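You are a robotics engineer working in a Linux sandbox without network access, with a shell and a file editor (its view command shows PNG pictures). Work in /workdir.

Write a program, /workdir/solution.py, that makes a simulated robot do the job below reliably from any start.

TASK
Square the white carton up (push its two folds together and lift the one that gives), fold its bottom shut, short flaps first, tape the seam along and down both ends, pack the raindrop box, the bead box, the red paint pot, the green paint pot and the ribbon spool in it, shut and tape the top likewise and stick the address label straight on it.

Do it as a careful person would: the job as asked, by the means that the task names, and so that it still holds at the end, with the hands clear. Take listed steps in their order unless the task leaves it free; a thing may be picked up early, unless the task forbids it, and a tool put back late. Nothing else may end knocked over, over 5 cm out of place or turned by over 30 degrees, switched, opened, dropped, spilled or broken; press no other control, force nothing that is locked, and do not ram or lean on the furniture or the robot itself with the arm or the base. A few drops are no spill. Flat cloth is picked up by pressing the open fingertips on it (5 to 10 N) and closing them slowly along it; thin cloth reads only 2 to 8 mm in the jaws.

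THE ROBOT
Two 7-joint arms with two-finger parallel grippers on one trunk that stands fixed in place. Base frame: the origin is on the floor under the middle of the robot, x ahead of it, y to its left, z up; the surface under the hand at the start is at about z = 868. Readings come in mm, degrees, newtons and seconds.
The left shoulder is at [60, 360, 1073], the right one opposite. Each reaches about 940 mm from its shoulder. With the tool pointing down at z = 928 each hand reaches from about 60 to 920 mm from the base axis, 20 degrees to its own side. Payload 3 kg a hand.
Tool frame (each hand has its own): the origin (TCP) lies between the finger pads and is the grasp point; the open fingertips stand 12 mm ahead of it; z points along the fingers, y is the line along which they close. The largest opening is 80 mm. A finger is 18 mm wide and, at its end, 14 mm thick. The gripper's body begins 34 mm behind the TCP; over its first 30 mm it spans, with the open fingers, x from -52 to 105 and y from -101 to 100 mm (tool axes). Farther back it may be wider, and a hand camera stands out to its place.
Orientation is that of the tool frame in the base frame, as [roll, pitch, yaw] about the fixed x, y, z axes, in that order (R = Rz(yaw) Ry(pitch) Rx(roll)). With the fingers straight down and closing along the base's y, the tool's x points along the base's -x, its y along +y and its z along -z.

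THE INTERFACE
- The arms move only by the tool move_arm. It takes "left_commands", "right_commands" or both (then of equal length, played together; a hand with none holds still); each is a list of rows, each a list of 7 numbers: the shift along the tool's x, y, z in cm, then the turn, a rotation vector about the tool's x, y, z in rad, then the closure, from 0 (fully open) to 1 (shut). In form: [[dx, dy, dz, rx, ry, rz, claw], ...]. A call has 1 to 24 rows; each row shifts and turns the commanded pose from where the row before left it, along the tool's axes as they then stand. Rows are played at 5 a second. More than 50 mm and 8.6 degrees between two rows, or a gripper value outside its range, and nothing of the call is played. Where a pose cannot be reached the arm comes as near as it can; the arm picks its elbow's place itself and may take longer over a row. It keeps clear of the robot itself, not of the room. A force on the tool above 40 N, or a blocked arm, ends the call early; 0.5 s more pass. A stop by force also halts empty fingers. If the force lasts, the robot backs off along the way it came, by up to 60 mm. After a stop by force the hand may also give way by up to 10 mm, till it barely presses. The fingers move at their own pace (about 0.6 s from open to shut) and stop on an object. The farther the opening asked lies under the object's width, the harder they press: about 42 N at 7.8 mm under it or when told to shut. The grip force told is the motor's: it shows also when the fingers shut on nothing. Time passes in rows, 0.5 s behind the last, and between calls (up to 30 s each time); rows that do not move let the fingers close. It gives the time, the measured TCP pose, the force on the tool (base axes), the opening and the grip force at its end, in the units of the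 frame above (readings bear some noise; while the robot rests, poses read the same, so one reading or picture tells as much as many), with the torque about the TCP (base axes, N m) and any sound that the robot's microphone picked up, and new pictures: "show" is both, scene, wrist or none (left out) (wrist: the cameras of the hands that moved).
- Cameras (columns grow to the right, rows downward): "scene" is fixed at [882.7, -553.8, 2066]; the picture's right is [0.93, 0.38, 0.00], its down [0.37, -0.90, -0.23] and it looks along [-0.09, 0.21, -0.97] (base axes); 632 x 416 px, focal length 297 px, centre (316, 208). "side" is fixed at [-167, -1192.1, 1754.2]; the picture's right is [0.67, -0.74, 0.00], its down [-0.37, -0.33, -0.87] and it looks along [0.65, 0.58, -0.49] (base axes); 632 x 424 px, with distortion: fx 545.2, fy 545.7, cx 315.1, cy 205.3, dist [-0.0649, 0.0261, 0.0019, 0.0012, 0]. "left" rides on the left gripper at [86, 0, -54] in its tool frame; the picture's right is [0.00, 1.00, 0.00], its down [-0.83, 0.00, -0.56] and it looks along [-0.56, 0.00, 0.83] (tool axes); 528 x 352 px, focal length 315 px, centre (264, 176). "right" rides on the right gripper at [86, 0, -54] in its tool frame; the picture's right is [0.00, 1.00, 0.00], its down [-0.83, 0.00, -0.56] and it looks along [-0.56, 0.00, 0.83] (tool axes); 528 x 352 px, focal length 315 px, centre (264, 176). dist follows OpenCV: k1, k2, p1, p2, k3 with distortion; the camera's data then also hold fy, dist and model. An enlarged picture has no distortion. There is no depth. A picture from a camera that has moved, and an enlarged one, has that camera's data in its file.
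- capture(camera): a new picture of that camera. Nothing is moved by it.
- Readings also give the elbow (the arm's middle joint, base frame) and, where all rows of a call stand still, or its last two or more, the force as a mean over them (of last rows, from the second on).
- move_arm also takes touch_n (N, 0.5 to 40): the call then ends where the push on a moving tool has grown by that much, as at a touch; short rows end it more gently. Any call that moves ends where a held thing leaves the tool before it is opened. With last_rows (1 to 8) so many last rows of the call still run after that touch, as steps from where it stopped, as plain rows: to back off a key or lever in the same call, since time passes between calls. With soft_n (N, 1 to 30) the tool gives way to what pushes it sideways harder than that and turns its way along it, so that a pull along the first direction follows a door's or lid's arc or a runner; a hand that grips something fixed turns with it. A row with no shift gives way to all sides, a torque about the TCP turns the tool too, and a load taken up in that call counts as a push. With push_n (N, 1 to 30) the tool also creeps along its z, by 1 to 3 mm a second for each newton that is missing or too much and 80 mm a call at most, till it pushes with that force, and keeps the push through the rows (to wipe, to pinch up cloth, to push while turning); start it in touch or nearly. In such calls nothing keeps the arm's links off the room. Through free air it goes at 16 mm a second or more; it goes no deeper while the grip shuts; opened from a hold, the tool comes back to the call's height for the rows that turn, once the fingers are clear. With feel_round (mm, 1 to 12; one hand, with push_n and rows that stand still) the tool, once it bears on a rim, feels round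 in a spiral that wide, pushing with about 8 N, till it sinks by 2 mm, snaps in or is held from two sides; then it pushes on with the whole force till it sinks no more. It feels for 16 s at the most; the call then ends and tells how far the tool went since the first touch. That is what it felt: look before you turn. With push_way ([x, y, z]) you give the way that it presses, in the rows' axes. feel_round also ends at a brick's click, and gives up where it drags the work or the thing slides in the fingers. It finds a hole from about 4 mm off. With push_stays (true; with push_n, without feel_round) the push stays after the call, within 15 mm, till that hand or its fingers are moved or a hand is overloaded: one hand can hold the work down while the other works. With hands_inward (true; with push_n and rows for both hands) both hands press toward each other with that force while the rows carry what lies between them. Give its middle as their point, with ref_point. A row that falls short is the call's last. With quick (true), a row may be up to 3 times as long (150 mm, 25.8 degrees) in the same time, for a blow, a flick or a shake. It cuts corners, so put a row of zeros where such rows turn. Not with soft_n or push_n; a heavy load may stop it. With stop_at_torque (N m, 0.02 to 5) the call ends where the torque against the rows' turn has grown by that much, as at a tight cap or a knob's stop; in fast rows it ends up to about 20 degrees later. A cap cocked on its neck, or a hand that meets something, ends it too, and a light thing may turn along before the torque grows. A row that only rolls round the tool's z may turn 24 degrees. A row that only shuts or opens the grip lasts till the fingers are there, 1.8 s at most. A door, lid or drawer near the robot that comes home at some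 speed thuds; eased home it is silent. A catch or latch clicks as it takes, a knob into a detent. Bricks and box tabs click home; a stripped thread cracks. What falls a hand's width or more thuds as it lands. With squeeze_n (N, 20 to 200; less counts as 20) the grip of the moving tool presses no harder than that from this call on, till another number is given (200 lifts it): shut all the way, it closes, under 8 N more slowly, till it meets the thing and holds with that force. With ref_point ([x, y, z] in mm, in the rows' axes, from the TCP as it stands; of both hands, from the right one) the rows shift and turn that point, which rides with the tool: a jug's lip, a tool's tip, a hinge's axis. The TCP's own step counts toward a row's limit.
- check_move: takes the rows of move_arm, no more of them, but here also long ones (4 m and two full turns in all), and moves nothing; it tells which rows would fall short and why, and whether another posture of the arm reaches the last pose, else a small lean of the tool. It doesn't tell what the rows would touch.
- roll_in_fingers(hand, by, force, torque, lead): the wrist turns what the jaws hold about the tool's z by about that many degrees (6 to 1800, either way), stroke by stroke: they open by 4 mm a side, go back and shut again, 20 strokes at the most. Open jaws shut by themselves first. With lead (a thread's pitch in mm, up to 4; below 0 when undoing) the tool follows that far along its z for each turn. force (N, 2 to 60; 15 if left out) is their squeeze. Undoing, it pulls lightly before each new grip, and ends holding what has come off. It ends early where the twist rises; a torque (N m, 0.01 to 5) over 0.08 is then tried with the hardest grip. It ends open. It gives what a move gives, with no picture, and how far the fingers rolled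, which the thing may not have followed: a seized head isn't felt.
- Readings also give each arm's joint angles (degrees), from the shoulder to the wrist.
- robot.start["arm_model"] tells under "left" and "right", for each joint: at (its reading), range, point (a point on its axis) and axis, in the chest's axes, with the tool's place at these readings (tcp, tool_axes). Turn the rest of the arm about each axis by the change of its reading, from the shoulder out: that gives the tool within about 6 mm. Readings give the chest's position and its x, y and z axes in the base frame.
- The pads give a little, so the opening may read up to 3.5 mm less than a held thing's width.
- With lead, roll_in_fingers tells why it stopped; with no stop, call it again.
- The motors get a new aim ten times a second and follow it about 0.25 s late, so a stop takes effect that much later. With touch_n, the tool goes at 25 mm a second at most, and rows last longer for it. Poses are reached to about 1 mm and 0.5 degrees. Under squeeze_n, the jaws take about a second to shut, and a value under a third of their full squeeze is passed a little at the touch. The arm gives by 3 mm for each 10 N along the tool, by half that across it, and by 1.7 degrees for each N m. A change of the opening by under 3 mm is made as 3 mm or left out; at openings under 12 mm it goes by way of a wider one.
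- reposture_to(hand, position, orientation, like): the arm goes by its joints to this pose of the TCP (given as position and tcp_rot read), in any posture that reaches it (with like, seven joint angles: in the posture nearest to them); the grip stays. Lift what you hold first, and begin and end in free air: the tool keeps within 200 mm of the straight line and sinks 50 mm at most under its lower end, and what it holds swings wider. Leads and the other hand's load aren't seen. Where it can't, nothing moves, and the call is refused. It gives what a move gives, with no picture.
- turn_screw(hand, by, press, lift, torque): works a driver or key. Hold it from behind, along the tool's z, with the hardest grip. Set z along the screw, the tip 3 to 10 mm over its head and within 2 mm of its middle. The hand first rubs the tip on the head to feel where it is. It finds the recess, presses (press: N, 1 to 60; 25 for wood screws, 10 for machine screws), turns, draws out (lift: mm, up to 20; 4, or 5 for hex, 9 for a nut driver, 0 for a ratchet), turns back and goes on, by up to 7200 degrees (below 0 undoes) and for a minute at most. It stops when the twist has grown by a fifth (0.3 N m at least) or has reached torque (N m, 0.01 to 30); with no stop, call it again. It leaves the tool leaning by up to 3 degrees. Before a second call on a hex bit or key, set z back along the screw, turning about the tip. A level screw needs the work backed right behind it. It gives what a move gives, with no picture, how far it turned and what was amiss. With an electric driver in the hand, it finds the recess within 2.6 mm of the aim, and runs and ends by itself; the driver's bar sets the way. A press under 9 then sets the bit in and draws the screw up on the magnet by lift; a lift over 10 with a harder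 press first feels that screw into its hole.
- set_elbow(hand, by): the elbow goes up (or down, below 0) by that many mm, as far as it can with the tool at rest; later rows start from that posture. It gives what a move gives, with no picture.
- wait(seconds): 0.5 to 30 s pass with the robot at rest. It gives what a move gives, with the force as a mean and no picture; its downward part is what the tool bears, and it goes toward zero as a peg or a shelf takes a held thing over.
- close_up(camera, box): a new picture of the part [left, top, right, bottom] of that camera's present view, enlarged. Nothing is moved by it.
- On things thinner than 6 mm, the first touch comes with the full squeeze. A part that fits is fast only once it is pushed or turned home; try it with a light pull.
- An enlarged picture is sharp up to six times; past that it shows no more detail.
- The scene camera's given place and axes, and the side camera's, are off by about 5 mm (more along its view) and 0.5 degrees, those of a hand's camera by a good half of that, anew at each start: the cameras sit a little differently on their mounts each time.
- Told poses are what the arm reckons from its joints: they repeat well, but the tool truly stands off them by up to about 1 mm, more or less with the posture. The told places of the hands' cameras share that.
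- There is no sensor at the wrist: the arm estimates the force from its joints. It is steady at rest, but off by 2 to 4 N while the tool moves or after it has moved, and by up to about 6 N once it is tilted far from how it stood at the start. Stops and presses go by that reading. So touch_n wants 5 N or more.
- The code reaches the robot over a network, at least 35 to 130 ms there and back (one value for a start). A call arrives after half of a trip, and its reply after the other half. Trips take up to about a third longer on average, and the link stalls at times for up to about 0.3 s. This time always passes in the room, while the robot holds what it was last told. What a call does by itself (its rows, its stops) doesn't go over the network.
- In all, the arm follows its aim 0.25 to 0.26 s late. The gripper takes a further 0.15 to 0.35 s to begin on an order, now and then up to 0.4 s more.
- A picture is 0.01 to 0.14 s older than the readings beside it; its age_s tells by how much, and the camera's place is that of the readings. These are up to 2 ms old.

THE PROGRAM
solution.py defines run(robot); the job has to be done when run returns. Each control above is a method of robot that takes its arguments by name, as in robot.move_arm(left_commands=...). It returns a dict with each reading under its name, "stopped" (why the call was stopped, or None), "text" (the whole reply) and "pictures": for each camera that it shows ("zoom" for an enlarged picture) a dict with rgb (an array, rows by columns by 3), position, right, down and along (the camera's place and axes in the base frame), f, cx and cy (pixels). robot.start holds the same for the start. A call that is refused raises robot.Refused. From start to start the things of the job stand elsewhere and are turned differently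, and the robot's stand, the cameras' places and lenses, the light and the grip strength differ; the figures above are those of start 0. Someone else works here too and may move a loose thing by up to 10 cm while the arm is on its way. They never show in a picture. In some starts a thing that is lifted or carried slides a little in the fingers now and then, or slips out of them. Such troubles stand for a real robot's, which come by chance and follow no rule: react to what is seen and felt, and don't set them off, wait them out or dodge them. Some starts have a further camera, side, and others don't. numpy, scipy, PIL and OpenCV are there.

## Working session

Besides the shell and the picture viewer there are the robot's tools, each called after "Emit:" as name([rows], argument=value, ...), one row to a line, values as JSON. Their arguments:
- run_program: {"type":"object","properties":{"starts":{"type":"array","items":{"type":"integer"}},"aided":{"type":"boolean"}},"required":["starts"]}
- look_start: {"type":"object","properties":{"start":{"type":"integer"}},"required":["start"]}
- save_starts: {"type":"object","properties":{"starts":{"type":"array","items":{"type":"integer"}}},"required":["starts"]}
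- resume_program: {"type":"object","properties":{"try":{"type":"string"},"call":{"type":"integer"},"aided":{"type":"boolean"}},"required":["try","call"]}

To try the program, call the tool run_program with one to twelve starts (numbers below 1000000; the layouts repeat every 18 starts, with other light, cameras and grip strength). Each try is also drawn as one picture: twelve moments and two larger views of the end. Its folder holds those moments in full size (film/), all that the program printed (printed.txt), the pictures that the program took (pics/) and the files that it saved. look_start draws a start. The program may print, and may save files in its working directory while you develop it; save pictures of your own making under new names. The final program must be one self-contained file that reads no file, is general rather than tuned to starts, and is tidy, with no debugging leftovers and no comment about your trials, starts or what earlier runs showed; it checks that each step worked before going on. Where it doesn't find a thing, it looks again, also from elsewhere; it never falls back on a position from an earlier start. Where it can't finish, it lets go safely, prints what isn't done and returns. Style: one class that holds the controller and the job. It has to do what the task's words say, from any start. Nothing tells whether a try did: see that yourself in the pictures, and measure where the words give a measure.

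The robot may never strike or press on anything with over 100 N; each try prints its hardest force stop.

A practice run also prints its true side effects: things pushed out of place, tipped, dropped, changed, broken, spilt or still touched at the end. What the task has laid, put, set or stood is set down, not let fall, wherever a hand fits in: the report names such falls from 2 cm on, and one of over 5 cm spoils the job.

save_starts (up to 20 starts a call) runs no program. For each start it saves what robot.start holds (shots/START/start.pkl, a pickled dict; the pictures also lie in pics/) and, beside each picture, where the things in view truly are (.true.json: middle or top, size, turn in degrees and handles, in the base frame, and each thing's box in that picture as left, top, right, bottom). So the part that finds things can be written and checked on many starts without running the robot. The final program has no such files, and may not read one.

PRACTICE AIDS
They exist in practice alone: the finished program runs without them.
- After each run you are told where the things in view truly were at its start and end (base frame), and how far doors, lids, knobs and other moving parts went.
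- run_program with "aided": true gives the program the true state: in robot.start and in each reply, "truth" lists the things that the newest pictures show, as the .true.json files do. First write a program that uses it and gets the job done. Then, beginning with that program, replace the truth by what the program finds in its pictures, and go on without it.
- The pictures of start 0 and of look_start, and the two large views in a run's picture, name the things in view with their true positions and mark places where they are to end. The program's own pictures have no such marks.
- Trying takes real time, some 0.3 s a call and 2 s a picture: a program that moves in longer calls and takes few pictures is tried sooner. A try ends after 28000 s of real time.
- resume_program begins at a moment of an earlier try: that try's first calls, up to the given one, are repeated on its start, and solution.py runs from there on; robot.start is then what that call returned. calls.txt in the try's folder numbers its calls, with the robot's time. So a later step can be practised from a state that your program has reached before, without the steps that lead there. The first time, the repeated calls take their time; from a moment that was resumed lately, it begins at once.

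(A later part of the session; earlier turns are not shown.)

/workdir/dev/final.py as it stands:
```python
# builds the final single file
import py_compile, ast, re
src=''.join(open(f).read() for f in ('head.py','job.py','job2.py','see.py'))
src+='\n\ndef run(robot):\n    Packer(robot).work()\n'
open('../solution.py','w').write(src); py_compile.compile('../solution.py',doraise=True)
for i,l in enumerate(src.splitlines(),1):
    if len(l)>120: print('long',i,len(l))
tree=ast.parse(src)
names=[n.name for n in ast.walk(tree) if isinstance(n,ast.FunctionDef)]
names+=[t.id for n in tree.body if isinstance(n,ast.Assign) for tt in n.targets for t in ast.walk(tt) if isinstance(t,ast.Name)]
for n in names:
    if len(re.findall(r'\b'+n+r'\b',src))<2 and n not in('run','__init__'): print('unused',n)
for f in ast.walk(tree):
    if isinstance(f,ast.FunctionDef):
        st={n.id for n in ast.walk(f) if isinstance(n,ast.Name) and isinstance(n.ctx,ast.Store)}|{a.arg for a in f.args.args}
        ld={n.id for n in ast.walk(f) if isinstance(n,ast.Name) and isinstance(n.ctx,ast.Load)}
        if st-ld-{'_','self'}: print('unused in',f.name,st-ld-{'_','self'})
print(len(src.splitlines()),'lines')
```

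```bash
cd /workdir/dev; python3 final.py; cp head.py job.py job2.py see.py aid.py bak/; cp ../solution.py bak/solution_118.py; cat head.py
```

```text
1672 lines
"""Makes up a flat carton, packs five things in it, tapes it shut and labels it.

Lengths are in mm, angles in degrees, forces in N, all in the robot's base frame unless
they go through `at`, which takes the standing carton's frame: origin on the bench under
its middle, x along the seam away from the robot, y to the left, z up.
"""
import contextlib
import functools
import itertools
import math
from types import SimpleNamespace

import cv2
import numpy as np
from scipy import ndimage, optimize
from scipy.spatial.transform import Rotation

X, Y, Z = np.eye(3)


def vec(*values):
    return np.array(values, float)


def norm(v):
    return float(np.linalg.norm(v))


def turn(axis, degrees):
    return Rotation.from_rotvec(axis * math.radians(degrees)).as_matrix()


def sincos(degrees):
    return math.sin(math.radians(degrees)), math.cos(math.radians(degrees))


def wrap(degrees, period=360):
    return (degrees + period / 2) % period - period / 2


def frame(z, x):
    """Tool orientation with the fingers along z and the camera on the side of x."""
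    return np.column_stack([x, np.cross(z, x), z])


def down(yaw=0):
    """Fingers straight down; at yaw 0 the camera is on the robot's side."""
    return turn(Z, yaw) @ frame(-Z, -X)


def outline(middle, yaw, x0, x1, y0, y1):
    """Corners, seen from above, of a rectangle that is given in a turned frame."""
    corners = np.array([[x0, y0], [x1, y0], [x1, y1], [x0, y1]], float)
    return corners @ turn(Z, yaw)[:2, :2].T + middle[:2]


def around(p, reach):
    return p[0] - reach, p[0] + reach, p[1] - reach, p[1] + reach


def gap(a, b):
    """Room between two rectangles; below zero where they overlap."""
    sides = np.array([a[1] - a[0], a[3] - a[0], b[1] - b[0], b[3] - b[0]])
    sides /= np.linalg.norm(sides, axis=1, keepdims=True)
    pa, pb = a @ sides.T, b @ sides.T
    return float(np.maximum(pa.min(0) - pb.max(0), pb.min(0) - pa.max(0)).max())


def block(middle, yaw, box, z0, z1):
    """Corners of a block that stands on `outline(middle, yaw, *box)`."""
    return np.array([(*corner, z) for corner in outline(middle, yaw, *box) for z in (z0, z1)])


def drum(middle, radius, z0, z1):
    return np.array([(*(middle[:2] + radius * vec(*sincos(angle))), z)
                     for angle in range(0, 360, 18) for z in (z0, z1)])


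def project(view, points):
    seen = (points - view.eye) @ view.axes.T
    return seen[..., :2] / np.maximum(seen[..., 2:], 20) * view.focus + view.centre


def sample(view, image, points):
    """The image's values at a grid of points; zero outside it."""
    where = project(view, points).astype(np.float32)
    return cv2.remap(image, where[..., 0], where[..., 1], cv2.INTER_LINEAR)


def shade(view, colour):
    """From 0 to 1, how much each pixel has that colour."""
    red, blue, light = view.red, view.blue, view.light
    margins = {
        "white": lambda: (blue - red + 0.42, 0.25 - blue + red, 0.25 - abs(red), (light + 1.2) / 3),
        "paper": lambda: (blue - red + 0.42, 0.25 - blue + red, 0.25 - abs(red), (light + 0.3) / 3),
        "dark": lambda: (blue - red + 0.42, 0.25 - abs(red), (-0.55 - light) / 3),
        "wood": lambda: (red - 0.1, 0.45 - red, -0.15 - blue, (light + 0.9) / 3),
        "brown": lambda: (red - 0.1, 0.5 - red, -0.15 - blue, (-0.4 - light) / 2),
        "tape": lambda: (red - 0.2, -0.2 - blue),
        "blue": lambda: (blue - red - 0.45,),
        "green": lambda: (-0.1 - red, -0.15 - blue),
        "pink": lambda: (red - 0.2, blue - 0.04 * red, (light + 0.9) / 3),
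        "red": lambda: (red - 0.62 + 0.25 * light, blue + 0.5 * red, 0.04 * red - blue, (light + 1.2) / 3),
        "orange": lambda: (2 * (red - np.clip(0.39 - 0.35 * light, 0.3, 0.5)), -0.65 * red - blue,
                           blue + 1.8 * red, (light + 1) / 3)}[colour]()
    return np.clip(0.5 + 8 * np.minimum.reduce(margins), 0, 1) * view.free


def cover(views, images, solids):
    """Sum and mean of the images' values under the silhouettes of convex solids."""
    total, area = 0, 1
    for view, score in zip(views, images):
        mask = np.zeros(score.shape, np.uint8)
        for solid in solids:
            cv2.fillConvexPoly(mask, cv2.convexHull((project(view, solid) * 16).astype(np.int32)), 1, shift=4)
        mask[FINGER_ROW:] = 0
        count = cv2.countNonZero(mask)
        total, area = total + cv2.mean(score, mask)[0] * count, area + count
    return total, total / area


def share(views, colour, solids):
    """How much of the solids' silhouettes has that colour."""
    return cover(views, [shade(view, colour) for view in views], solids)[1]


def scores(views, colours):
    """From -1 to 1, how much each pixel has the colours, which are given with their weights."""
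    return [np.minimum(sum(weight * shade(view, colour) for colour, weight in colours.items()), 2) - 1
            for view in views]


def fit(views, colours, shape, guesses, steps):
    """Parameters that lay the silhouettes of `shape` over the colours."""
    images = scores(views, colours)

    def misfit(params):
        return -cover(views, images, shape(params))[0]

    best = min((vec(*guess) for guess in guesses), key=misfit)
    for scale in (1, 0.5, 0.15):
        simplex = best + np.vstack([np.zeros(len(best)), np.diag(steps) * scale])
        best = optimize.minimize(misfit, best, method="Nelder-Mead", options={
            "initial_simplex": simplex, "xatol": 0.1, "fatol": 1, "maxfev": 60 * len(best), "adaptive": True}).x
    return best


BENCH = 868.0
HANDS = ("left", "right")
SIDE = {"left": 1, "right": -1}
SHOULDER = {"left": vec(60, 360, 1073), "right": vec(60, -360, 1073)}
PARKED = [-12.0, -38.0, -4.0, 131.0, -3.0, 87.0, -16.0]     # joint angles
ELBOW_OUT = [-65.0, 15.0, 35.0, 90.0, -10.0, 77.0, -45.0]   # keeps the taping arm off the other hand
SHUT_ON_THING = 14      # opening asked for when gripping a small thing
TIP = 12                # from the TCP to the fingertips
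CAMERA = vec(86, 0, -54)                # a hand's camera in its tool frame
CAMERA_PITCH = 34                       # how far it looks across the fingers
PAD_CORNER = vec(3, 39.5, 14)           # what it sees of an open finger's black pad
FINGER_ROW = 254                        # below this row the fingers are in its picture

HALF_LONG, HALF_WIDE = 118.5, 103.5     # the squared carton's outer faces from its middle
BODY = (-HALF_LONG, HALF_LONG, -HALF_WIDE, HALF_WIDE)
SHORT_HINGE, LONG_HINGE = 116.7, 101.7  # the flaps' hinges from its middle
FLAP = 100
FLAP_GRIP = 65                          # from a flap's hinge to the TCP, with the palm on its edge
TOP_UPTURNED, TOP_UPRIGHT = 192, 93.8   # height of the long flaps' hinges
FLOOR = 7.5                             # height of the upright carton's inside
OVER_FLAPS = BENCH + 244                # what hangs in the jaws there clears the open carton
LOWEST = 32                             # any lower over it, the wrist would bear on the flaps
PINCH = 157                             # height at which the lying tube is pinched
TURN_PINCH = 70                         # and the carton, from its bottom, to turn it over
OPEN, SPLAYED, AJAR = (0, 0, 0, 0), (-17, -17, 0, 0), (47, 47)     # flap angles, long ones first
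FLAT = (-146, 146, -315, 115)           # the flat carton about its front wall's middle

GUN_GRIP = vec(-33, -17, 1)             # gun's frame: x to its nose, y to its roll's side
GUN_HAND = turn(Y, 15) @ down()         # leaning to the nose keeps both carton ends in reach
GUN_ROLLER = vec(142, -48, 0)
GUN_ROLL = vec(37, 11, 0)
GUN_TOE = vec(147, -54, -29)
GUN_HANDLE = 22         # between the jaws
ON_END = HALF_LONG + 12                 # the roller's axle when it touches an end wall
ROLLING = 9             # the force on it
TAPE_END = 58           # how far the tape runs down each end
LABEL_PLACE = 51        # from the seam to the label's middle
LABEL_HEIGHT = 75       # on its feeder
LABEL, FEEDER = (-60, 60, -46, 46), (-37, 83, -60, 60)      # both about the label's middle

COLOURS = {"raindrop box": "blue", "bead box": "orange", "red paint pot": "red",
           "green paint pot": "green", "ribbon spool": "pink"}
# name: (width, length, height, round)
THINGS = {"raindrop box": (50, 80, 32, False), "bead box": (45, 60, 35, False),
          "red paint pot": (40, 40, 45, True), "green paint pot": (40, 40, 45, True),
          "ribbon spool": (48, 48, 26, True)}
# The hand fits only into the carton's middle, so the spool rides on the raindrop box.
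SPOTS = (0, -43, -90), (0, 42, 90), (25, 10, 45), (-25, 10, 135), (25, -10, -45), (-25, -10, -135)  # TCP and yaw
# name: (spot, height under the thing, grasp's turn on it, its shift along it)
PACKED = {"raindrop box": (SPOTS[0], 0, 0, 15), "bead box": (SPOTS[1], 0, 90, 13),
          "red paint pot": (SPOTS[2], 0, 0, 0), "green paint pot": (SPOTS[3], 0, 0, 0),
          "ribbon spool": (SPOTS[0], 32, 0, 0)}


def spare(hand, p, along=-Z):
    """How much farther the arm could stretch with its TCP at p and its fingers along that way."""
    wrist = p - 207 * along - SHOULDER[hand]
    ahead = float(wrist @ along)
    return 715 - math.hypot(ahead, norm(wrist - ahead * along) - 88)


def in_reach(hand, p, along=-Z):
    """p, or a point nearer the shoulder that the hand reaches."""
    back = (SHOULDER[hand] - p) * vec(1, 1, 0)
    return next((q for q in (p + back * k for k in np.arange(0, 1, 0.01)) if spare(hand, q, along) > 8), p)


def leaning(hand, p, yaw):
    """The least turn of a hand's fingers toward its camera's side with which it reaches p, as far as that helps."""
    return max((turn(Y, lean) for lean in range(0, 40, 5)),
               key=lambda lean: min(spare(hand, p, down(yaw) @ lean @ Z), 5))


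def azimuth(hand, p):
    """The direction from that hand's shoulder to p."""
    arm = p - SHOULDER[hand]
    return math.degrees(math.atan2(arm[1], arm[0]))


class Stuck(Exception):
    """A step did not work and the job cannot go on."""


class Packer:
    def __init__(self, robot):
        self.robot = robot
        self.reply = robot.start
        self.aim = {hand: self.pose(hand) for hand in HANDS}
        self.opening = {hand: self.width(hand) for hand in HANDS}
        self.heard = ""
        self.mount = {hand: np.zeros(3) for hand in HANDS}      # the cameras' offsets
        self.cast = {}          # the bench's colour in their first pictures
        self.wood = {}          # and in their latest
        self.edge = None        # x of the bench's front edge
        self.left_end = None    # y up to which the bench is free of the brown box
        self.flat = None        # places are (point, yaw)
        self.gun = None
        self.label = None
        self.things = {}        # those still on the bench
        self.size = dict(THINGS)    # as they lie
        self.fallen = set()     # those that may lie on another side than at first
        self.squaring = None    # where the carton is squared up, taped and packed
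        self.station = None
        self.packing = None
        self.carton = None
        self.top = None         # height of its long flaps' hinges
        self.flaps = OPEN       # angles of the flaps that stand up
        self.skew = 0           # how far it is out of square
        self.pinch_half = None  # from its middle to the fingertips, while it is pinched
        self.views = []         # the last pictures of it
        self.way_back = []      # for the tape gun, from where it is at work
        self.seated = None      # how wide its handle looked when it was gripped
        self.sag = 0            # how far it has turned in the jaws since

    # ------------------------------------------------------------------ moving

    def pose(self, hand):
        angles = self.reply[hand + "_tcp_rot"]
        return (vec(*self.reply[hand + "_position"]),
                Rotation.from_euler("xyz", angles, degrees=True).as_matrix())

    def force(self, hand):
        return vec(*self.reply[hand + "_ft_force"])

    def width(self, hand):
        return self.reply[hand + "_gripper_width"]

    def joints(self, hand):
        return vec(*self.reply[hand + "_joint angles"])

    def holds(self, hand, span):
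        return span - 7.5 < self.width(hand) < span + 6

    def carries(self, hand):
        return self.width(hand) > SHUT_ON_THING + 6

    def rows(self, ways, mm, deg):
        """Cuts way points (position, orientation, opening; None keeps) into rows."""
        now = {hand: (*self.aim[hand], self.opening[hand]) for hand in ways}
        rows = {hand: [] for hand in ways}
        ends = {hand: [] for hand in ways}
        for i in range(max(map(len, ways.values()))):
            legs = {}
            for hand, way in ways.items():
                asked = tuple(way[min(i, len(way) - 1)]) + (None, None)
                goal = tuple(old if new is None else new for old, new in zip(now[hand], asked))
                twist = Rotation.from_matrix(now[hand][1].T @ goal[1]).as_rotvec()
                legs[hand] = goal, goal[0] - now[hand][0], twist
            count = max(max(math.ceil(norm(shift) / mm - 1e-6), 1,
                            math.ceil(math.degrees(norm(twist)) / deg - 1e-6))
                        for _, shift, twist in legs.values())
            for hand, (goal, shift, twist) in legs.items():
                p, R, _ = now[hand]
                for _ in range(count):
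                    step = R.T @ shift / count / 10
                    rows[hand].append([*map(float, step), *map(float, twist / count),
                                       float(np.clip(1 - goal[2] / 80, 0, 1))])
                    p, R = p + shift / count, R @ Rotation.from_rotvec(twist / count).as_matrix()
                    ends[hand].append((p, R, goal[2]))
                now[hand] = goal
        return rows, ends

    def move(self, mm=40, deg=8, options=None, **ways):
        """Leads one hand or both through way points; tells whether they got there."""
        rows, ends = self.rows(ways, mm, deg)
        count = len(next(iter(rows.values())))
        for first in range(0, count, 24):
            commands = {hand + "_commands": rows[hand][first:first + 24] for hand in ways}
            self.reply = self.robot.move_arm(**commands, **(options or {}))
            self.heard += self.reply.get("heard") or ""
            failed = bool(self.reply["stopped"]) or "short by" in self.reply["text"]
            for hand in ways:
                p, R, self.opening[hand] = ends[hand][min(first + 24, count) - 1]
                self.aim[hand] = p, R
            if failed:
                self.settle(*(HANDS if self.reply["stopped"] else ways))
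                return False
        return True

    def must(self, mm=40, deg=8, **ways):
        if not self.move(mm, deg, **ways):
            raise Stuck(self.reply["stopped"] or "a place is out of reach")

    def attempt(self, *steps):
        """Tells whether the steps went through."""
        try:
            for step in steps:
                step()
        except (Stuck, self.robot.Refused) as trouble:
            print("Setback:", trouble)
            return False
        return True

    def shift(self, mm=40, **steps):
        self.must(mm, **{hand: [(self.aim[hand][0] + step,)] for hand, step in steps.items()})

    def rise(self, hand, z):
        """Up to that height: straight as far as the arm reaches, then toward the shoulder."""
        p, R = self.aim[hand]
        way = [(in_reach(hand, vec(p[0], p[1], height), R[:, 2]),) for height in np.linspace(p[2], z, 4)[1:]]
        return p[2] > z - 10 or self.move(mm=25, **{hand: way})

    def descend(self, hand, p):
        """Down to p, the last part gently; tells whether the way was free."""
        if self.aim[hand][0][2] > p[2] + 70 and not self.move(mm=25, **{hand: [(p + 60 * Z,)]}):
            return False
        self.true_up(hand)
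        return self.move(mm=12, options={"touch_n": 12}, **{hand: [(p,)]})

    def true_up(self, *hands):
        """In free air: forgets what the rows have added up to, which drifts, for the measured position."""
        for hand in hands:
            self.aim[hand] = self.pose(hand)[0], self.aim[hand][1]

    def settle(self, *hands):
        """Takes the measured poses as the commanded ones, as the robot does after a stop."""
        for hand in hands:
            self.aim[hand] = self.pose(hand)

    def jaws(self, hand, opening):
        self.must(**{hand: [(None, None, opening)] * 4})

    def feel(self, hand, way, newtons, limit, step=1.5):
        """Creeps along `way` till the push has grown by `newtons`; tells how far it went."""
        before, gone = self.force(hand), 0
        while gone < limit:
            self.shift(**{hand: way * step})
            gone += step
            if (before - self.force(hand)) @ way >= newtons:
                return gone
        return None

    def heading(self, hand):
        """Yaw of a hand that points down, unwound by the wrist's last joint."""
        p, R = self.aim[hand]
        wound = azimuth(hand, p) + SIDE[hand] * self.joints(hand)[6]
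        return wound + wrap(math.degrees(math.atan2(-R[0, 1], R[1, 1])) - wound)

    def unwound(self, hand, p, yaw):
        """The same yaw within the wrist's range at p, and the room left to its ends."""
        middle = azimuth(hand, p) - SIDE[hand] * 45
        return middle + wrap(yaw - middle), 164 - abs(wrap(yaw - middle))

    def swing(self, hand, p, yaw, opening=None):
        """Way points to p, with the fingers down, turning the way that the wrist can."""
        start, first = self.aim[hand][0], self.heading(hand)
        last = self.unwound(hand, p, yaw)[0]
        parts = max(1, math.ceil(abs(last - first) / 75))
        return [(start + (p - start) * k / parts, down(first + (last - first) * k / parts), opening)
                for k in range(1, parts + 1)]

    def travel(self, hand, p, yaw, opening=None):
        """Takes a hand over p with its fingers down, high enough to pass all that is on the bench."""
        low = self.carton is None and max(p[1], self.aim[hand][0][1]) < self.left_end - 135
        z = BENCH + 125 if low else OVER_FLAPS
        if not self.rise(hand, z) and self.reply["stopped"]:
            return False
        return self.move(mm=35, **{hand: self.swing(hand, in_reach(hand, vec(p[0], p[1], z)), yaw, opening)})

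    def reposture(self, hand, p, R, like):
        angles = Rotation.from_matrix(R).as_euler("xyz", degrees=True)
        with contextlib.suppress(self.robot.Refused):
            self.reply = self.robot.reposture_to(hand=hand, position=p.tolist(), orientation=angles.tolist(), like=like)
            self.aim[hand] = p, R
            if self.reply["stopped"]:
                self.settle(*HANDS)

    def swivel(self, hand, by):
        """Swings the elbow outward while the hand stays."""
        self.reposture(hand, *self.aim[hand], (self.joints(hand) + vec(-by, 0, by, 0, 0, 0, 0)).tolist())

    def park(self, *hands):
        """Takes hands that are clear of things up and aside, into a plain posture."""
        homes = {hand: vec(380, 480 * SIDE[hand], 1230) for hand in hands}
        homes = {hand: home for hand, home in homes.items() if norm(self.aim[hand][0] - home) > 5}
        for hand in homes:
            self.rise(hand, 1160)
        if homes:
            self.move(mm=48, **{hand: self.swing(hand, home, 0) for hand, home in homes.items()})
        for hand, home in homes.items():
            if np.abs(self.joints(hand) - PARKED).max() > 15:
                self.reposture(hand, home, down(), PARKED)
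                continue
            (p, R), (aimed_p, aimed_R) = self.pose(hand), self.aim[hand]
            if norm(p - aimed_p) > 2.5 or norm(R - aimed_R) > 0.012:
                self.settle(hand)

    def withdraw(self):
        """After a setback: sets down what is pinched between the hands, draws them back and parks them."""
        if self.pinch_half:
            sink = self.aim["left"][0][2] - BENCH - TURN_PINCH
            self.move(mm=10, options={"touch_n": 6}, **{hand: [(self.aim[hand][0] - sink * Z,)] for hand in HANDS})
            self.pinch_half = None
        for hand in HANDS:
            p, R = self.aim[hand]
            self.move(mm=15, **{hand: [(None, None, max(self.opening[hand], 20))] * 3 + [(p - 60 * R[:, 2],)]})
        self.park(*HANDS)

    def at(self, x, y, z, R=None, opening=None, back=0):
        """Way point in the carton's frame, z from the long flaps' hinges."""
        middle, yaw = self.carton
        M = turn(Z, yaw)
        p = vec(middle[0], middle[1], BENCH + self.top) + M @ vec(x, y, z)
        if R is None:
            return p
        return p - back * (M @ R)[:, 2], M @ R, opening
```

```bash
cd /workdir/dev; cat see.py
```

```text
    # ------------------------------------------------------------------ seeing

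    def balance(self, hand, rgb):
        """The colour of the bench's wood in a picture.

        Each camera's cast is taken from its first picture, in which the bench lies ahead of the fingers."""
        if hand not in self.cast:
            band = rgb[FINGER_ROW - 80:FINGER_ROW].reshape(-1, 3)
            warmth = band[:, 0] / band[:, 2]
            self.cast[hand] = self.wood[hand] = np.median(band[warmth > np.median(warmth)], axis=0)
        red, green, blue = np.log(rgb / self.cast[hand]).transpose(2, 0, 1)
        wood = (abs(red - green) < 0.12) & (abs(red - blue) < 0.25)
        if wood.mean() > 0.12:
            self.wood[hand] = np.median(rgb[wood & (red >= np.median(red[wood]))], axis=0)
        return self.wood[hand]

    def view(self, hand):
        """A picture from that hand's camera; its colours are logarithms, balanced on the bench's wood."""
        shot = self.robot.capture(camera=hand)["pictures"][hand]
        rgb = cv2.GaussianBlur(shot["rgb"].astype(np.float32), (0, 0), 0.8) + 4
        wood = self.balance(hand, rgb)
        logs = np.log(rgb / wood * vec(1.26, 1, 0.66)).astype(np.float32)
        tool, free = self.pose(hand)[1], np.ones(rgb.shape[:2], np.float32)
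        free[FINGER_ROW:] = 0
        return SimpleNamespace(
            hand=hand, tool=tool, eye=vec(*shot["position"]) + tool @ self.mount[hand],
            axes=np.array([shot["right"], shot["down"], shot["along"]]), focus=shot["f"],
            centre=vec(shot["cx"], shot["cy"]) - 0.5, free=free,
            red=logs[..., 0] - logs[..., 1], blue=logs[..., 2] - logs[..., 1],
            light=np.log(rgb.max(axis=2) / wood[0]).astype(np.float32))

    def mount_offset(self, hand, views):
        """How far the camera sits from where it is taken to be, by the open fingers' black pads."""
        view = views[-1]
        dark = np.max([each.light for each in views], axis=0) < -1
        dark[:FINGER_ROW - 10] = False
        labels, count = ndimage.label(ndimage.binary_opening(dark, np.ones((5, 5))))
        pads = sorted((np.argwhere(labels == k + 1) for k in range(count)), key=len)[-2:]
        if len(pads) < 2:
            return np.zeros(3)
        first, second = sorted(pads, key=lambda pad: pad[0, 1])
        a, b = first[:, 1].max() + 0.5, second[:, 1].min() - 0.5
        pixel = vec((a + b) / 2, (first[0, 0] + second[0, 0]) / 2 - 0.5)
        seen = vec(*(pixel - view.centre), view.focus) * 2 * PAD_CORNER[1] / max(b - a, 1)
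        offset = PAD_CORNER * vec(1, 0, 1) - view.tool.T @ view.axes.T @ seen - CAMERA
        return offset - self.mount[hand] if norm(offset) < 25 else np.zeros(3)

    def peak(self, views, colours, height, size, region):
        """The place in the region (x0, x1, y0, y1) where a patch of that size has most of the colours."""
        xs, ys = np.arange(region[0], region[1], 3.0), np.arange(region[2], region[3], 3.0)
        grid = np.stack(np.meshgrid(xs, ys, [BENCH + height], indexing="ij"), axis=-1)[:, :, 0]
        seen = sum(sample(view, view.free, grid) for view in views)
        plan = 1
        for rank, colour in enumerate(colours):
            amount = sum(sample(view, shade(view, colour), grid) for view in views) / np.maximum(seen, 1)
            amount = cv2.GaussianBlur(amount, (0, 0), size / 9, borderType=cv2.BORDER_CONSTANT)
            plan = plan * (np.minimum(amount, 0.25) + 0.05 if rank else amount)
        return grid[np.unravel_index(plan.argmax(), plan.shape)][:2]

    def see_edge(self, views):
        """x of the bench's front edge; its face reaches 30 mm down."""
        xs = np.arange(300.0, 700, 2)
        grid = np.stack(np.meshgrid(xs, np.arange(-600.0, 300, 6), [BENCH - 30], indexing="ij"), axis=-1)[:, :, 0]
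        seen = sum(sample(view, view.free, grid) for view in views).sum(axis=1)
        top = sum(sample(view, np.maximum(shade(view, "wood"), shade(view, "paper")), grid) for view in views)
        return float(xs[np.cumsum((top.sum(axis=1) - 0.6 * seen)[::-1])[::-1].argmax()])

    def see_left_end(self, views):
        ys = np.arange(0.0, 560, 3)
        grid = np.stack(np.meshgrid(np.arange(180.0, 430, 6) + self.edge, ys, [BENCH]), axis=-1)[:, :, 0]
        brown = sum(sample(view, shade(view, "brown") - 0.45 * view.free, grid) for view in views)
        return float(ys[np.cumsum(brown.sum(axis=1)[::-1])[::-1].argmax()])

    def floor_muted(self, views):
        """The views with half weight on the floor in front of the bench, which may look as white as card."""
        muted = []
        for view in views:
            a, b, c = view.axes @ np.cross(vec(self.edge, 0, BENCH) - view.eye, Y)
            rows, columns = np.indices(view.free.shape)
            floor = a * (columns - view.centre[0]) + b * (rows - view.centre[1]) + c * view.focus < 0
            muted.append(SimpleNamespace(**{**vars(view), "free": np.where(floor, view.free / 2, view.free)}))
        return muted

    def flat_shape(self, p):
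        return [block(p, p[2], FLAT, BENCH + 3, BENCH + 10)]

    def gun_shape(self, p):
        """Its red hub and handle."""
        return [drum(p[:2] + (turn(Z, p[2]) @ GUN_ROLL)[:2], 36, BENCH + 53, BENCH + 54),
                block(p, p[2], (-152, -23, -25, -5), BENCH + 16, BENCH + 43)]

    def label_shape(self, p):
        return [block(p, p[2], LABEL, BENCH + LABEL_HEIGHT, BENCH + LABEL_HEIGHT)]

    def carton_shape(self, p):
        """After x, y, yaw and skew come the angles of the flaps that stand up: long ones first."""
        M = turn(Z, p[2]) @ np.column_stack([X, turn(Z, p[3]) @ Y, Z])
        solids = [block(0 * Z, 0, BODY, -self.top, 0)]
        for out, angle in zip((Y, -Y, X, -X), p[4:]):
            s, c = sincos(angle)
            reach, half = (LONG_HINGE, 114) if out[1] else (SHORT_HINGE, 98)
            solids.append(np.array([out * (reach - s * up + c * thick) + Z * (c * up + s * thick - 4 * abs(out[0]))
                                    + vec(-out[1], out[0], 0) * along
                                    for up in (0, FLAP) for thick in (-1.8, 1.8) for along in (-half, half)]))
        return [solid @ M.T + (p[0], p[1], BENCH + self.top) for solid in solids]

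    def see_flat(self, views):
        x, y = self.peak(views, ["white"], 10, 300, (self.edge, self.edge + 340, -800, 200))
        p = fit(self.floor_muted(views), {"white": 2}, self.flat_shape,
                [(x, y + dy, yaw) for dy in (40, 100, 160) for yaw in (-15, 0, 15)], (25, 25, 6))
        return (vec(p[0], p[1], BENCH), p[2]) if share(views, "white", self.flat_shape(p)) > 0.85 else None

    def see_gun(self, views):
        def by_hub(p):
            return vec(*(p[:2] - (turn(Z, p[2]) @ GUN_ROLL)[:2]), p[2])

        x, y = self.peak(views, ["red"], 53, 70, (self.edge, self.edge + 400, -950, -300))
        p = by_hub(fit(views, {"red": 2}, lambda p: self.gun_shape(by_hub(p)),
                       [(x, y, yaw) for yaw in range(-90, 91, 4)], (8, 8, 3)))
        return (vec(p[0], p[1], BENCH + 29), p[2]) if share(views, "red", self.gun_shape(p)) > 0.7 else None

    def see_label(self, views):
        """The white sheet on the dark feeder."""
        x, y = self.peak(views, ["dark"], 45, 150, (self.edge + 150, self.edge + 500, -300, 350))
        z = BENCH + LABEL_HEIGHT
        rough = fit(views, {"dark": 2, "white": 1}, lambda p: [block(p, p[2], FEEDER, BENCH, z)],
                    [(x + dx, y + dy, yaw) for dx in range(-60, 61, 20) for dy in (-30, 0, 30) for yaw in (-30, 0, 30)],
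                    (15, 15, 10))
        p = fit(views, {"paper": 2}, self.label_shape,
                [(rough[0], rough[1], wrap(rough[2] + by, 90)) for by in range(-30, 31, 10)], (10, 10, 6))
        found = share(views, "paper", self.label_shape(p)) > 0.65 and norm(rough[:2] - p[:2]) < 45
        return (vec(p[0], p[1], z), p[2]) if found else None

    def thing_shape(self, name, size, p):
        """An upright pot shows its colour on the lid alone."""
        width, length, height, is_round = size
        if is_round:
            lid = "pot" in name and name not in self.fallen
            return [drum(p, width / 2, BENCH + (height - 10 if lid else 0), BENCH + height)]
        if THINGS[name][3]:
            lying = drum(0 * Z, width / 2, -length / 2, length / 2) @ (turn(Z, p[2]) @ turn(Y, 90)).T
            return [lying + (p[0], p[1], BENCH + height / 2)]
        return [block(p, p[2], (-length / 2, length / 2, -width / 2, width / 2), BENCH, BENCH + height)]

    def see_thing(self, name, views, region):
        """By its colour, with little weight on its white parts; notes on which side a fallen one lies."""
        width, length, height, is_round = THINGS[name]
        sizes, colours = [THINGS[name]], {COLOURS[name]: 2, "white": 1.1}
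        if name in self.fallen:
            colours["white"] = 1.6
            sizes += [(width, height, width, False)] if is_round else [
                (height, length, width, False), (height, width, length, False)]
        x, y = self.peak(views, [COLOURS[name], "white"], height - 8, length, region)
        fits = []
        for size in sizes:
            shape, count = functools.partial(self.thing_shape, name, size), 2 if size[3] else 3
            guesses = [(x + dx, y + dy, yaw)[:count] for dx in (-10, 0, 10) for dy in (-10, 0, 10)
                       for yaw in ([0] if size[3] else range(-90, 90, 20))]
            p = fit(views, colours, shape, guesses, (5, 5, 10)[:count])
            if not size[3]:
                corners = outline(p, p[2], *around((0, 0), (size[1] - size[0]) / 2))
                p = fit(views, colours, shape, [p, *((*corner, p[2] + 90) for corner in corners)], (5, 5, 10))
            likely = 1.15 if size == self.size[name] else 1
            fits.append((likely * cover(views, scores(views, colours), shape(p))[0], size, (*p, 0)))
        _, size, p = max(fits)
        if share(views, COLOURS[name], self.thing_shape(name, size, p)) < (0.15 if name in self.fallen else 0.25):
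            return None
        self.size[name] = size
        return vec(p[0], p[1], BENCH), p[2]

    def see_carton(self, views):
        """Near where it was: its place, its skew and the angles of its flaps."""
        (x, y, _), yaw = self.carton
        muted = self.floor_muted(views)
        guesses = [(x + dx, y + dy, yaw + by, 0) for dx in (-80, -40, 0, 40, 80) for dy in (-80, -40, 0, 40, 80)
                   for by in (-15, 0, 15)]
        p = fit(muted, {"white": 2}, lambda p: self.carton_shape([*p, *self.flaps]), guesses, (15, 15, 6, 6))
        p = vec(*p, *self.flaps)
        if self.flaps == AJAR:
            guesses = [(*p[:4], *pair) for pair in itertools.product((-15, 47, 88), repeat=2)]
            p = fit(muted, {"white": 2}, self.carton_shape, guesses, (4, 4, 2, 2, 6, 6))
        self.views = views
        found = share(views, "white", self.carton_shape(p)) > 0.7 and abs(p[3]) < 45
        return ((vec(p[0], p[1], BENCH), p[2]), p[3], p[4:]) if found else None

    def stayed(self, place, shape, colour, *hands):
        """Whether a thing still lies under the hands that are about to take it."""
        views, before = [self.view(hand) for hand in hands], vec(*place[0][:2], place[1])
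        p = fit(self.floor_muted(views), {colour: 2}, shape, [before], (8, 8, 3))
        return share(views, colour, shape(p)) > 0.6 and (abs(p - before) < (16, 12, 5)).all()

    def handle_width(self):
        """Of the tape gun in the right hand, in pixels, along the upper rows of that hand's picture."""
        view = self.view("right")
        red = ndimage.binary_closing((view.red + view.blue)[:30] > 0.25, np.ones((1, 9)))
        middle = round(view.centre[0])
        widths = red[:, middle:].cumprod(axis=1).sum(axis=1) + red[:, middle - 1::-1].cumprod(axis=1).sum(axis=1)
        return max(float(np.median(widths)), 1)

    def patch(self, xs, ys, zs):
        """A block in the carton's frame."""
        return [np.array([self.at(*corner) for corner in itertools.product(xs, ys, zs)])]

    def tape_shows(self):
        """All along the seam, on the near end, which the right hand's camera faces, and on the far one."""
        def on_end(end, views):
            return share(views, "tape", self.patch((end * HALF_LONG,), (-10, 10), (-42, -4))) > 0.7

        pieces = [self.patch((x, x + 50), (-10, 10), (2,)) for x in (-100, -50, 0, 50)]
        if not (all(share(self.views, "tape", piece) > 0.7 for piece in pieces) and on_end(-1, self.views[1:])):
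            return False
        behind = self.look(self.at(HALF_LONG + 50, 0, -25), 12, 175, right=self.carton[1] + 180)
        self.park("right")
        return on_end(1, behind)

    def label_shows(self):
        """Its print makes the flap's light uneven."""
        grid = np.array([[self.at(x, LABEL_PLACE + y, 2) for x in range(-50, 51, 2)] for y in range(-20, 40, 2)])
        return any(sample(view, view.light, grid).std() > 0.04 for view in self.views)

    def lies_inside(self, name):
        """Looks down into the open carton for a thing's colour, from where the hand is and then from all sides."""
        inside = self.patch((-110, 110), (-95, 95), (-self.top, -40))
        for yaw in (None, 90, -90):
            if yaw:
                self.travel("left", self.carton[0], self.carton[1] + yaw, 80)
            self.move(left=[(None,)] * 2)
            view = self.view("left")
            if cover([view], [shade(view, COLOURS[name])], inside)[0] > 150:
                return True
        return False

    # ----------------------------------------------------------------- looking

    def look(self, target, pitch, distance, **azimuths):
        """Views of a point by the named hands, looking along their azimuths, `pitch` off the vertical."""
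        ways = {}
        for hand, way in azimuths.items():
            M, (s, c) = turn(Z, way), sincos(pitch)
            R = M @ turn(Y, CAMERA_PITCH - pitch - 8) @ down()
            p = (target[hand] if isinstance(target, dict) else target) - distance * M @ vec(s, 0, -c) - R @ CAMERA
            ways[hand] = self.swing(hand, p, way, 80)[:-1] + [(p, R, 80)] * 3
        self.move(**ways)
        return [self.view(hand) for hand in azimuths]

    def search(self, what, see, target, pitch, distance, **azimuths):
        """Looks at where a thing was, then from farther off and from other sides."""
        both = HANDS if len(azimuths) > 1 else ()
        for farther, aside in ((0, 0), (120, 0), (120, 20), (120, -20)):
            self.park(*both)
            views = self.look(target, pitch, distance + farther,
                              **{hand: way + aside for hand, way in azimuths.items()})
            self.park(*both)
            found = see(views)
            if found:
                return found
        raise Stuck(f"could not find the {what}")

    def survey(self):
        """Finds the bench's edge and everything on it, and where the cameras sit on the hands."""
        self.park(*HANDS)
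        views = []
        for aside in (0, 170, -170):
            for x, y, pitch, distance, way in ((500, 0, 24, 480, 0), (700, 0, 44, 590, 0), (560, 130, 24, 500, 20)):
                targets = {"left": vec(x, 60 + y + aside, BENCH), "right": vec(x, -480 + y + aside, BENCH)}
                views += self.look(targets, pitch, distance, left=way, right=way)
            for hand in HANDS:
                own = [view for view in views if view.hand == hand]
                offset = self.mount_offset(hand, own)
                self.mount[hand] = self.mount[hand] + offset
                for view in own:
                    view.eye += view.tool @ offset
            self.edge = self.see_edge(views)
            self.left_end = self.see_left_end(views)
            self.flat, self.gun, self.label = self.see_flat(views), self.see_gun(views), self.see_label(views)
            region = (self.edge, self.edge + 450, -330, self.left_end)
            self.things = {name: self.see_thing(name, views, region) for name in THINGS}
            places = {"carton": self.flat, "tape gun": self.gun, "label": self.label, **self.things}
            missing = [name for name, place in places.items() if place is None]
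            if not missing:
                return
        raise Stuck("could not find the " + ", the ".join(missing))

    def find_flat(self):
        middle = self.flat[0] + turn(Z, self.flat[1]) @ vec(0, -100, 0)
        self.flat = self.search("flat carton", self.see_flat, middle, 34, 480, left=-50, right=45)

    def find_carton(self):
        """Tells the angles of its flaps."""
        for _ in range(3):
            before = self.carton[0]
            self.carton, self.skew, angles = self.search(
                "carton", self.see_carton, before + 60 * Z, 42, 500, left=-50, right=50)
            if norm(self.carton[0] - before) < 40:
                break
        return angles

    def find_gun(self):
        for _ in range(3):
            before, yaw = self.gun
            self.gun = self.search("tape gun", self.see_gun, before - turn(Z, yaw) @ X * 30, 22, 310, right=yaw)
            if norm(self.gun[0] - before) < 25:
                return

    def find_label(self):
        self.label = self.search("label", self.see_label, self.label[0], 42, 340, left=azimuth("left", self.label[0]))

    def find_thing(self, name, hand):
        """Looks where it was, then along the bench."""
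        self.park(*(other for other in HANDS if other != hand))
        self.rise(hand, BENCH + 125 if self.carton is None else OVER_FLAPS)
        for middle in [self.things[name][0]] + [vec(self.edge + 180, y, BENCH) for y in (200, -100)]:
            with contextlib.suppress(Stuck):
                self.things[name] = self.search(name, lambda views: self.see_thing(name, views, around(middle, 220)),
                                                middle, 30, 420, **{hand: azimuth(hand, middle)})
                return
        raise Stuck(f"could not find the {name}")
```

Emit:
run_program(starts=[9002,9003,9004,9005,9007,9008,9010,9011,9013,9014,9016,9017])

```text
start 9002: the program ran to its end; ended at 1422 s after 881 calls; force stops 0; side effects: none; picture: runs/118_start9002/film.png
truly, at the start (base frame, mm): raindrop box middle [642.0, -40.0, 884.0], turned 88.0 degrees; white carton inside top [624.0, -229.0, 971.0], turned -99.0 degrees; bead box middle [606.0, 193.0, 885.0], turned 162.0 degrees; red paint pot middle [527.0, -31.0, 890.0], turned -79.0 degrees; green paint pot middle [500.0, 74.0, 890.0], turned 126.0 degrees; ribbon spool middle [609.0, 54.0, 881.0], turned 167.0 degrees; address label middle [763.0, 29.0, 943.0], turned -57.0 degrees; white carton left bottom flap middle [574.0, -205.0, 877.0], turned to 0.0 degrees (shut 90.0, open 0.0); white carton front bottom flap middle [568.0, -219.0, 870.0], turned to 0.0 degrees (shut 90.0, open 0.0); white carton left wall middle [666.0, -220.0, 877.0], turned to 2.0 degrees (shut 90.0, open 0.0); white carton back bottom flap middle [536.0, -417.0, 881.0], turned to 0.0 degrees (shut 90.0, open 0.0); white carton back wall middle [631.0, -432.0, 881.0], turned to 178.0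 degrees (shut 90.0, open 0.0); white carton right bottom flap middle [537.0, -432.0, 873.0], turned to -0.0 degrees (shut 90.0, open 0.0); white carton right wall middle [628.0, -447.0, 873.0], turned to 2.0 degrees (shut 90.0, open 0.0); white carton left top flap middle [757.0, -235.0, 877.0], turned to 0.0 degrees (shut 90.0, open 0.0); white carton front top flap middle [758.0, -251.0, 870.0], turned to 0.0 degrees (shut 90.0, open 0.0)
truly, at the end (base frame, mm): white carton middle [524.0, -153.0, 915.0], turned 12.0 degrees; raindrop box middle [560.0, -308.0, 891.0], turned 13.0 degrees; white carton inside top [546.0, -252.0, 876.0], turned 12.0 degrees; bead box middle [531.0, -180.0, 893.0], turned -77.0 degrees; red paint pot middle [570.0, -235.0, 898.0], turned -21.0 degrees; green paint pot middle [520.0, -246.0, 898.0], turned -86.0 degrees; ribbon spool middle [556.0, -290.0, 920.0], turned 59.0 degrees; address label middle [536.0, -201.0, 963.0], turned -77.0 degrees; white carton left top flap middle [484.0, -264.0, 957.0], turned to 89.8 degrees (shut 90.0, open 0.0); white carton back top flap middle [562.0, -301.0, 961.0], turned to 89.7 degrees (shut 90.0, open 0.0); white carton left wall middle [434.0, -276.0, 915.0], turned to 88.2 degrees (shut 90.0, open 0.0); white carton back wall middle [573.0, -350.0, 915.0], turned to 91.8 degrees (shut 90.0, open 0.0); white carton front top flap middle [535.0, -202.0, 961.0], turned to 90.0 degrees (shut 90.0, open 0.0); open cardboard box middle [717.0, 528.0, 988.0], turned -87.0 degrees; white carton left bottom flap middle [484.0, -264.0, 873.0], turned to 89.8 degrees (shut 90.0, open 0.0); white carton right top flap middle [614.0, -239.0, 957.0], turned to 89.8 degrees (shut 90.0, open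 0.0)
truly, parts that move: white carton left bottom flap turns from 90 (shut) to 0 (open) degrees: 0 at the start, 0 to 106.8 on the way, 89.8 at the end; white carton front bottom flap turns from 90 (shut) to 0 (open) degrees: 0 at the start, -22.5 to 90.2 on the way, 90 at the end; white carton left wall turns from 90 (shut) to 0 (open) degrees: 2 at the start, 2 to 104.9 on the way, 88.2 at the end; white carton back bottom flap turns from 90 (shut) to 0 (open) degrees: 0 at the start, -24.5 to 90.2 on the way, 90 at the end; white carton back wall turns from 90 (shut) to 0 (open) degrees: 178 at the start, 75.1 to 178 on the way, 91.8 at the end; white carton right bottom flap turns from 90 (shut) to 0 (open) degrees: -0 at the start, -0.9 to 105.9 on the way, 89.8 at the end; white carton right wall turns from 90 (shut) to 0 (open) degrees: 2 at the start, 2 to 104.9 on the way, 88.2 at the end; white carton left top flap turns from 90 (shut) to 0 (open) degrees: 0 at the start, 0 to 103.2 on the way, 89.8 at the end
The carton is packed, taped and labelled.

start 9003: the program ran to its end; ended at 1572 s after 923 calls; force stops 0; side effects: none; picture: runs/118_start9003/film.png
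truly, at the start (base frame, mm): white carton middle [610.0, -245.0, 870.0], turned -93.0 degrees; raindrop box middle [646.0, -61.0, 884.0], turned -24.0 degrees; white carton inside top [571.0, -243.0, 971.0], turned -93.0 degrees; bead box middle [727.0, 41.0, 885.0], turned -145.0 degrees; red paint pot middle [523.0, -15.0, 890.0], turned -58.0 degrees; green paint pot middle [520.0, 229.0, 890.0], turned -169.0 degrees; ribbon spool middle [517.0, 145.0, 881.0], turned -143.0 degrees; address label middle [816.0, -88.0, 943.0], turned -86.0 degrees; white carton left bottom flap middle [519.0, -225.0, 877.0], turned to 0.0 degrees (shut 90.0, open 0.0); white carton back bottom flap middle [504.0, -440.0, 881.0], turned to 0.0 degrees (shut 90.0, open 0.0); white carton front bottom flap middle [514.0, -240.0, 870.0], turned to 0.0 degrees (shut 90.0, open 0.0); white carton right bottom flap middle [507.0, -455.0, 873.0], turned to -0.0 degrees (shut 90.0, open 0.0); white carton left wall middle [611.0, -230.0, 877.0], turned to 2.0 degrees (shut 90.0, open 0.0); white carton back wall middle [600.0, -445.0, 881.0], turned to 178.0 degrees (shut 90.0, open 0.0); white carton left top flap middle [703.0, -235.0, 877.0], turned to 0.0 degrees (shut 90.0, open 0.0); white carton back top flap middle [696.0, -449.0, 881.0], turned to 0.0 degrees (shut 90.0, open 0.0)
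truly, at the end (base frame, mm): white carton middle [500.0, -178.0, 915.0], turned 12.0 degrees; raindrop box middle [534.0, -328.0, 891.0], turned 13.0 degrees; white carton inside top [521.0, -278.0, 876.0], turned 12.0 degrees; bead box middle [507.0, -205.0, 893.0], turned 103.0 degrees; red paint pot middle [545.0, -263.0, 898.0], turned 83.0 degrees; green paint pot middle [495.0, -271.0, 898.0], turned -102.0 degrees; ribbon spool middle [532.0, -317.0, 920.0], turned 140.0 degrees; address label middle [511.0, -230.0, 963.0], turned -78.0 degrees; white carton left top flap middle [459.0, -290.0, 957.0], turned to 89.8 degrees (shut 90.0, open 0.0); white carton back top flap middle [538.0, -326.0, 961.0], turned to 89.6 degrees (shut 90.0, open 0.0); white carton left wall middle [410.0, -302.0, 915.0], turned to 88.3 degrees (shut 90.0, open 0.0); white carton back wall middle [548.0, -376.0, 915.0], turned to 91.7 degrees (shut 90.0, open 0.0); white carton front top flap middle [510.0, -228.0, 961.0], turned to 90.0 degrees (shut 90.0, open 0.0); white carton right top flap middle [589.0, -264.0, 957.0], turned to 89.8 degrees (shut 90.0, open 0.0); white carton left bottom flap middle [459.0, -290.0, 873.0], turned to 89.8 degrees (shut 90.0, open 0.0); white carton back bottom flap middle [538.0, -326.0, 870.0], turned to 90.0 degrees (shut 90.0, open 0.0)
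truly, parts that move: white carton left bottom flap turns from 90 (shut) to 0 (open) degrees: 0 at the start, 0 to 106.9 on the way, 89.8 at the end; white carton back bottom flap turns from 90 (shut) to 0 (open) degrees: 0 at the start, -23 to 90.2 on the way, 90 at the end; white carton front bottom flap turns from 90 (shut) to 0 (open) degrees: 0 at the start, -22.9 to 90.2 on the way, 90 at the end; white carton right bottom flap turns from 90 (shut) to 0 (open) degrees: -0 at the start, -0.6 to 106.5 on the way, 89.8 at the end; white carton left wall turns from 90 (shut) to 0 (open) degrees: 2 at the start, 2 to 103.4 on the way, 88.3 at the end; white carton back wall turns from 90 (shut) to 0 (open) degrees: 178 at the start, 76.6 to 178 on the way, 91.7 at the end; white carton left top flap turns from 90 (shut) to 0 (open) degrees: 0 at the start, 0 to 103.2 on the way, 89.8 at the end; white carton back top flap turns from 90 (shut) to 0 (open) degrees: 0 at the start, -17.7 to 90.2 on the way, 89.6 at the end
The carton is packed, taped and labelled.

start 9004: the program ran to its end; ended at 1560 s after 986 calls; force stops 0; side effects: none; picture: runs/118_start9004/film.png
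truly, at the start (base frame, mm): white carton middle [543.0, -219.0, 870.0], turned -70.0 degrees; raindrop box middle [488.0, 1.0, 884.0], turned 112.0 degrees; white carton inside top [506.0, -233.0, 971.0], turned -70.0 degrees; bead box middle [730.0, 78.0, 885.0], turned -44.0 degrees; red paint pot middle [597.0, -11.0, 890.0], turned 131.0 degrees; green paint pot middle [773.0, -174.0, 890.0], turned -84.0 degrees; ribbon spool middle [619.0, 100.0, 881.0], turned -98.0 degrees; address label middle [754.0, -50.0, 943.0], turned -90.0 degrees; white carton left bottom flap middle [452.0, -237.0, 877.0], turned to 0.0 degrees (shut 90.0, open 0.0); white carton front bottom flap middle [453.0, -253.0, 870.0], turned to 0.0 degrees (shut 90.0, open 0.0); white carton left wall middle [538.0, -205.0, 877.0], turned to 2.0 degrees (shut 90.0, open 0.0); white carton back bottom flap middle [523.0, -440.0, 881.0], turned to 0.0 degrees (shut 90.0, open 0.0); white carton back wall middle [613.0, -407.0, 881.0], turned to 178.0 degrees (shut 90.0, open 0.0); white carton left top flap middle [625.0, -173.0, 877.0], turned to 0.0 degrees (shut 90.0, open 0.0); white carton front top flap middle [634.0, -186.0, 870.0], turned to 0.0 degrees (shut 90.0, open 0.0); white carton back top flap middle [704.0, -373.0, 881.0], turned to 0.0 degrees (shut 90.0, open 0.0)
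truly, at the end (base frame, mm): white carton middle [523.0, -154.0, 915.0], turned 12.0 degrees; raindrop box middle [553.0, -305.0, 891.0], turned -168.0 degrees; white carton inside top [543.0, -253.0, 876.0], turned 12.0 degrees; bead box middle [527.0, -181.0, 893.0], turned 102.0 degrees; red paint pot middle [565.0, -236.0, 898.0], turned -39.0 degrees; green paint pot middle [515.0, -247.0, 898.0], turned -27.0 degrees; ribbon spool middle [550.0, -292.0, 920.0], turned -176.0 degrees; address label middle [529.0, -205.0, 963.0], turned -78.0 degrees; white carton left top flap middle [478.0, -267.0, 957.0], turned to 89.8 degrees (shut 90.0, open 0.0); white carton back top flap middle [554.0, -304.0, 961.0], turned to 89.6 degrees (shut 90.0, open 0.0); white carton left wall middle [429.0, -277.0, 915.0], turned to 89.9 degrees (shut 90.0, open 0.0); white carton back wall middle [564.0, -353.0, 915.0], turned to 90.1 degrees (shut 90.0, open 0.0); white carton front top flap middle [533.0, -203.0, 961.0], turned to 90.0 degrees (shut 90.0, open 0.0); open cardboard box middle [717.0, 478.0, 988.0], turned -87.0 degrees; white carton left bottom flap middle [478.0, -267.0, 873.0], turned to 89.8 degrees (shut 90.0, open 0.0); white carton right top flap middle [608.0, -240.0, 957.0], turned to 89.8 degrees (shut 90.0, open 0.0)
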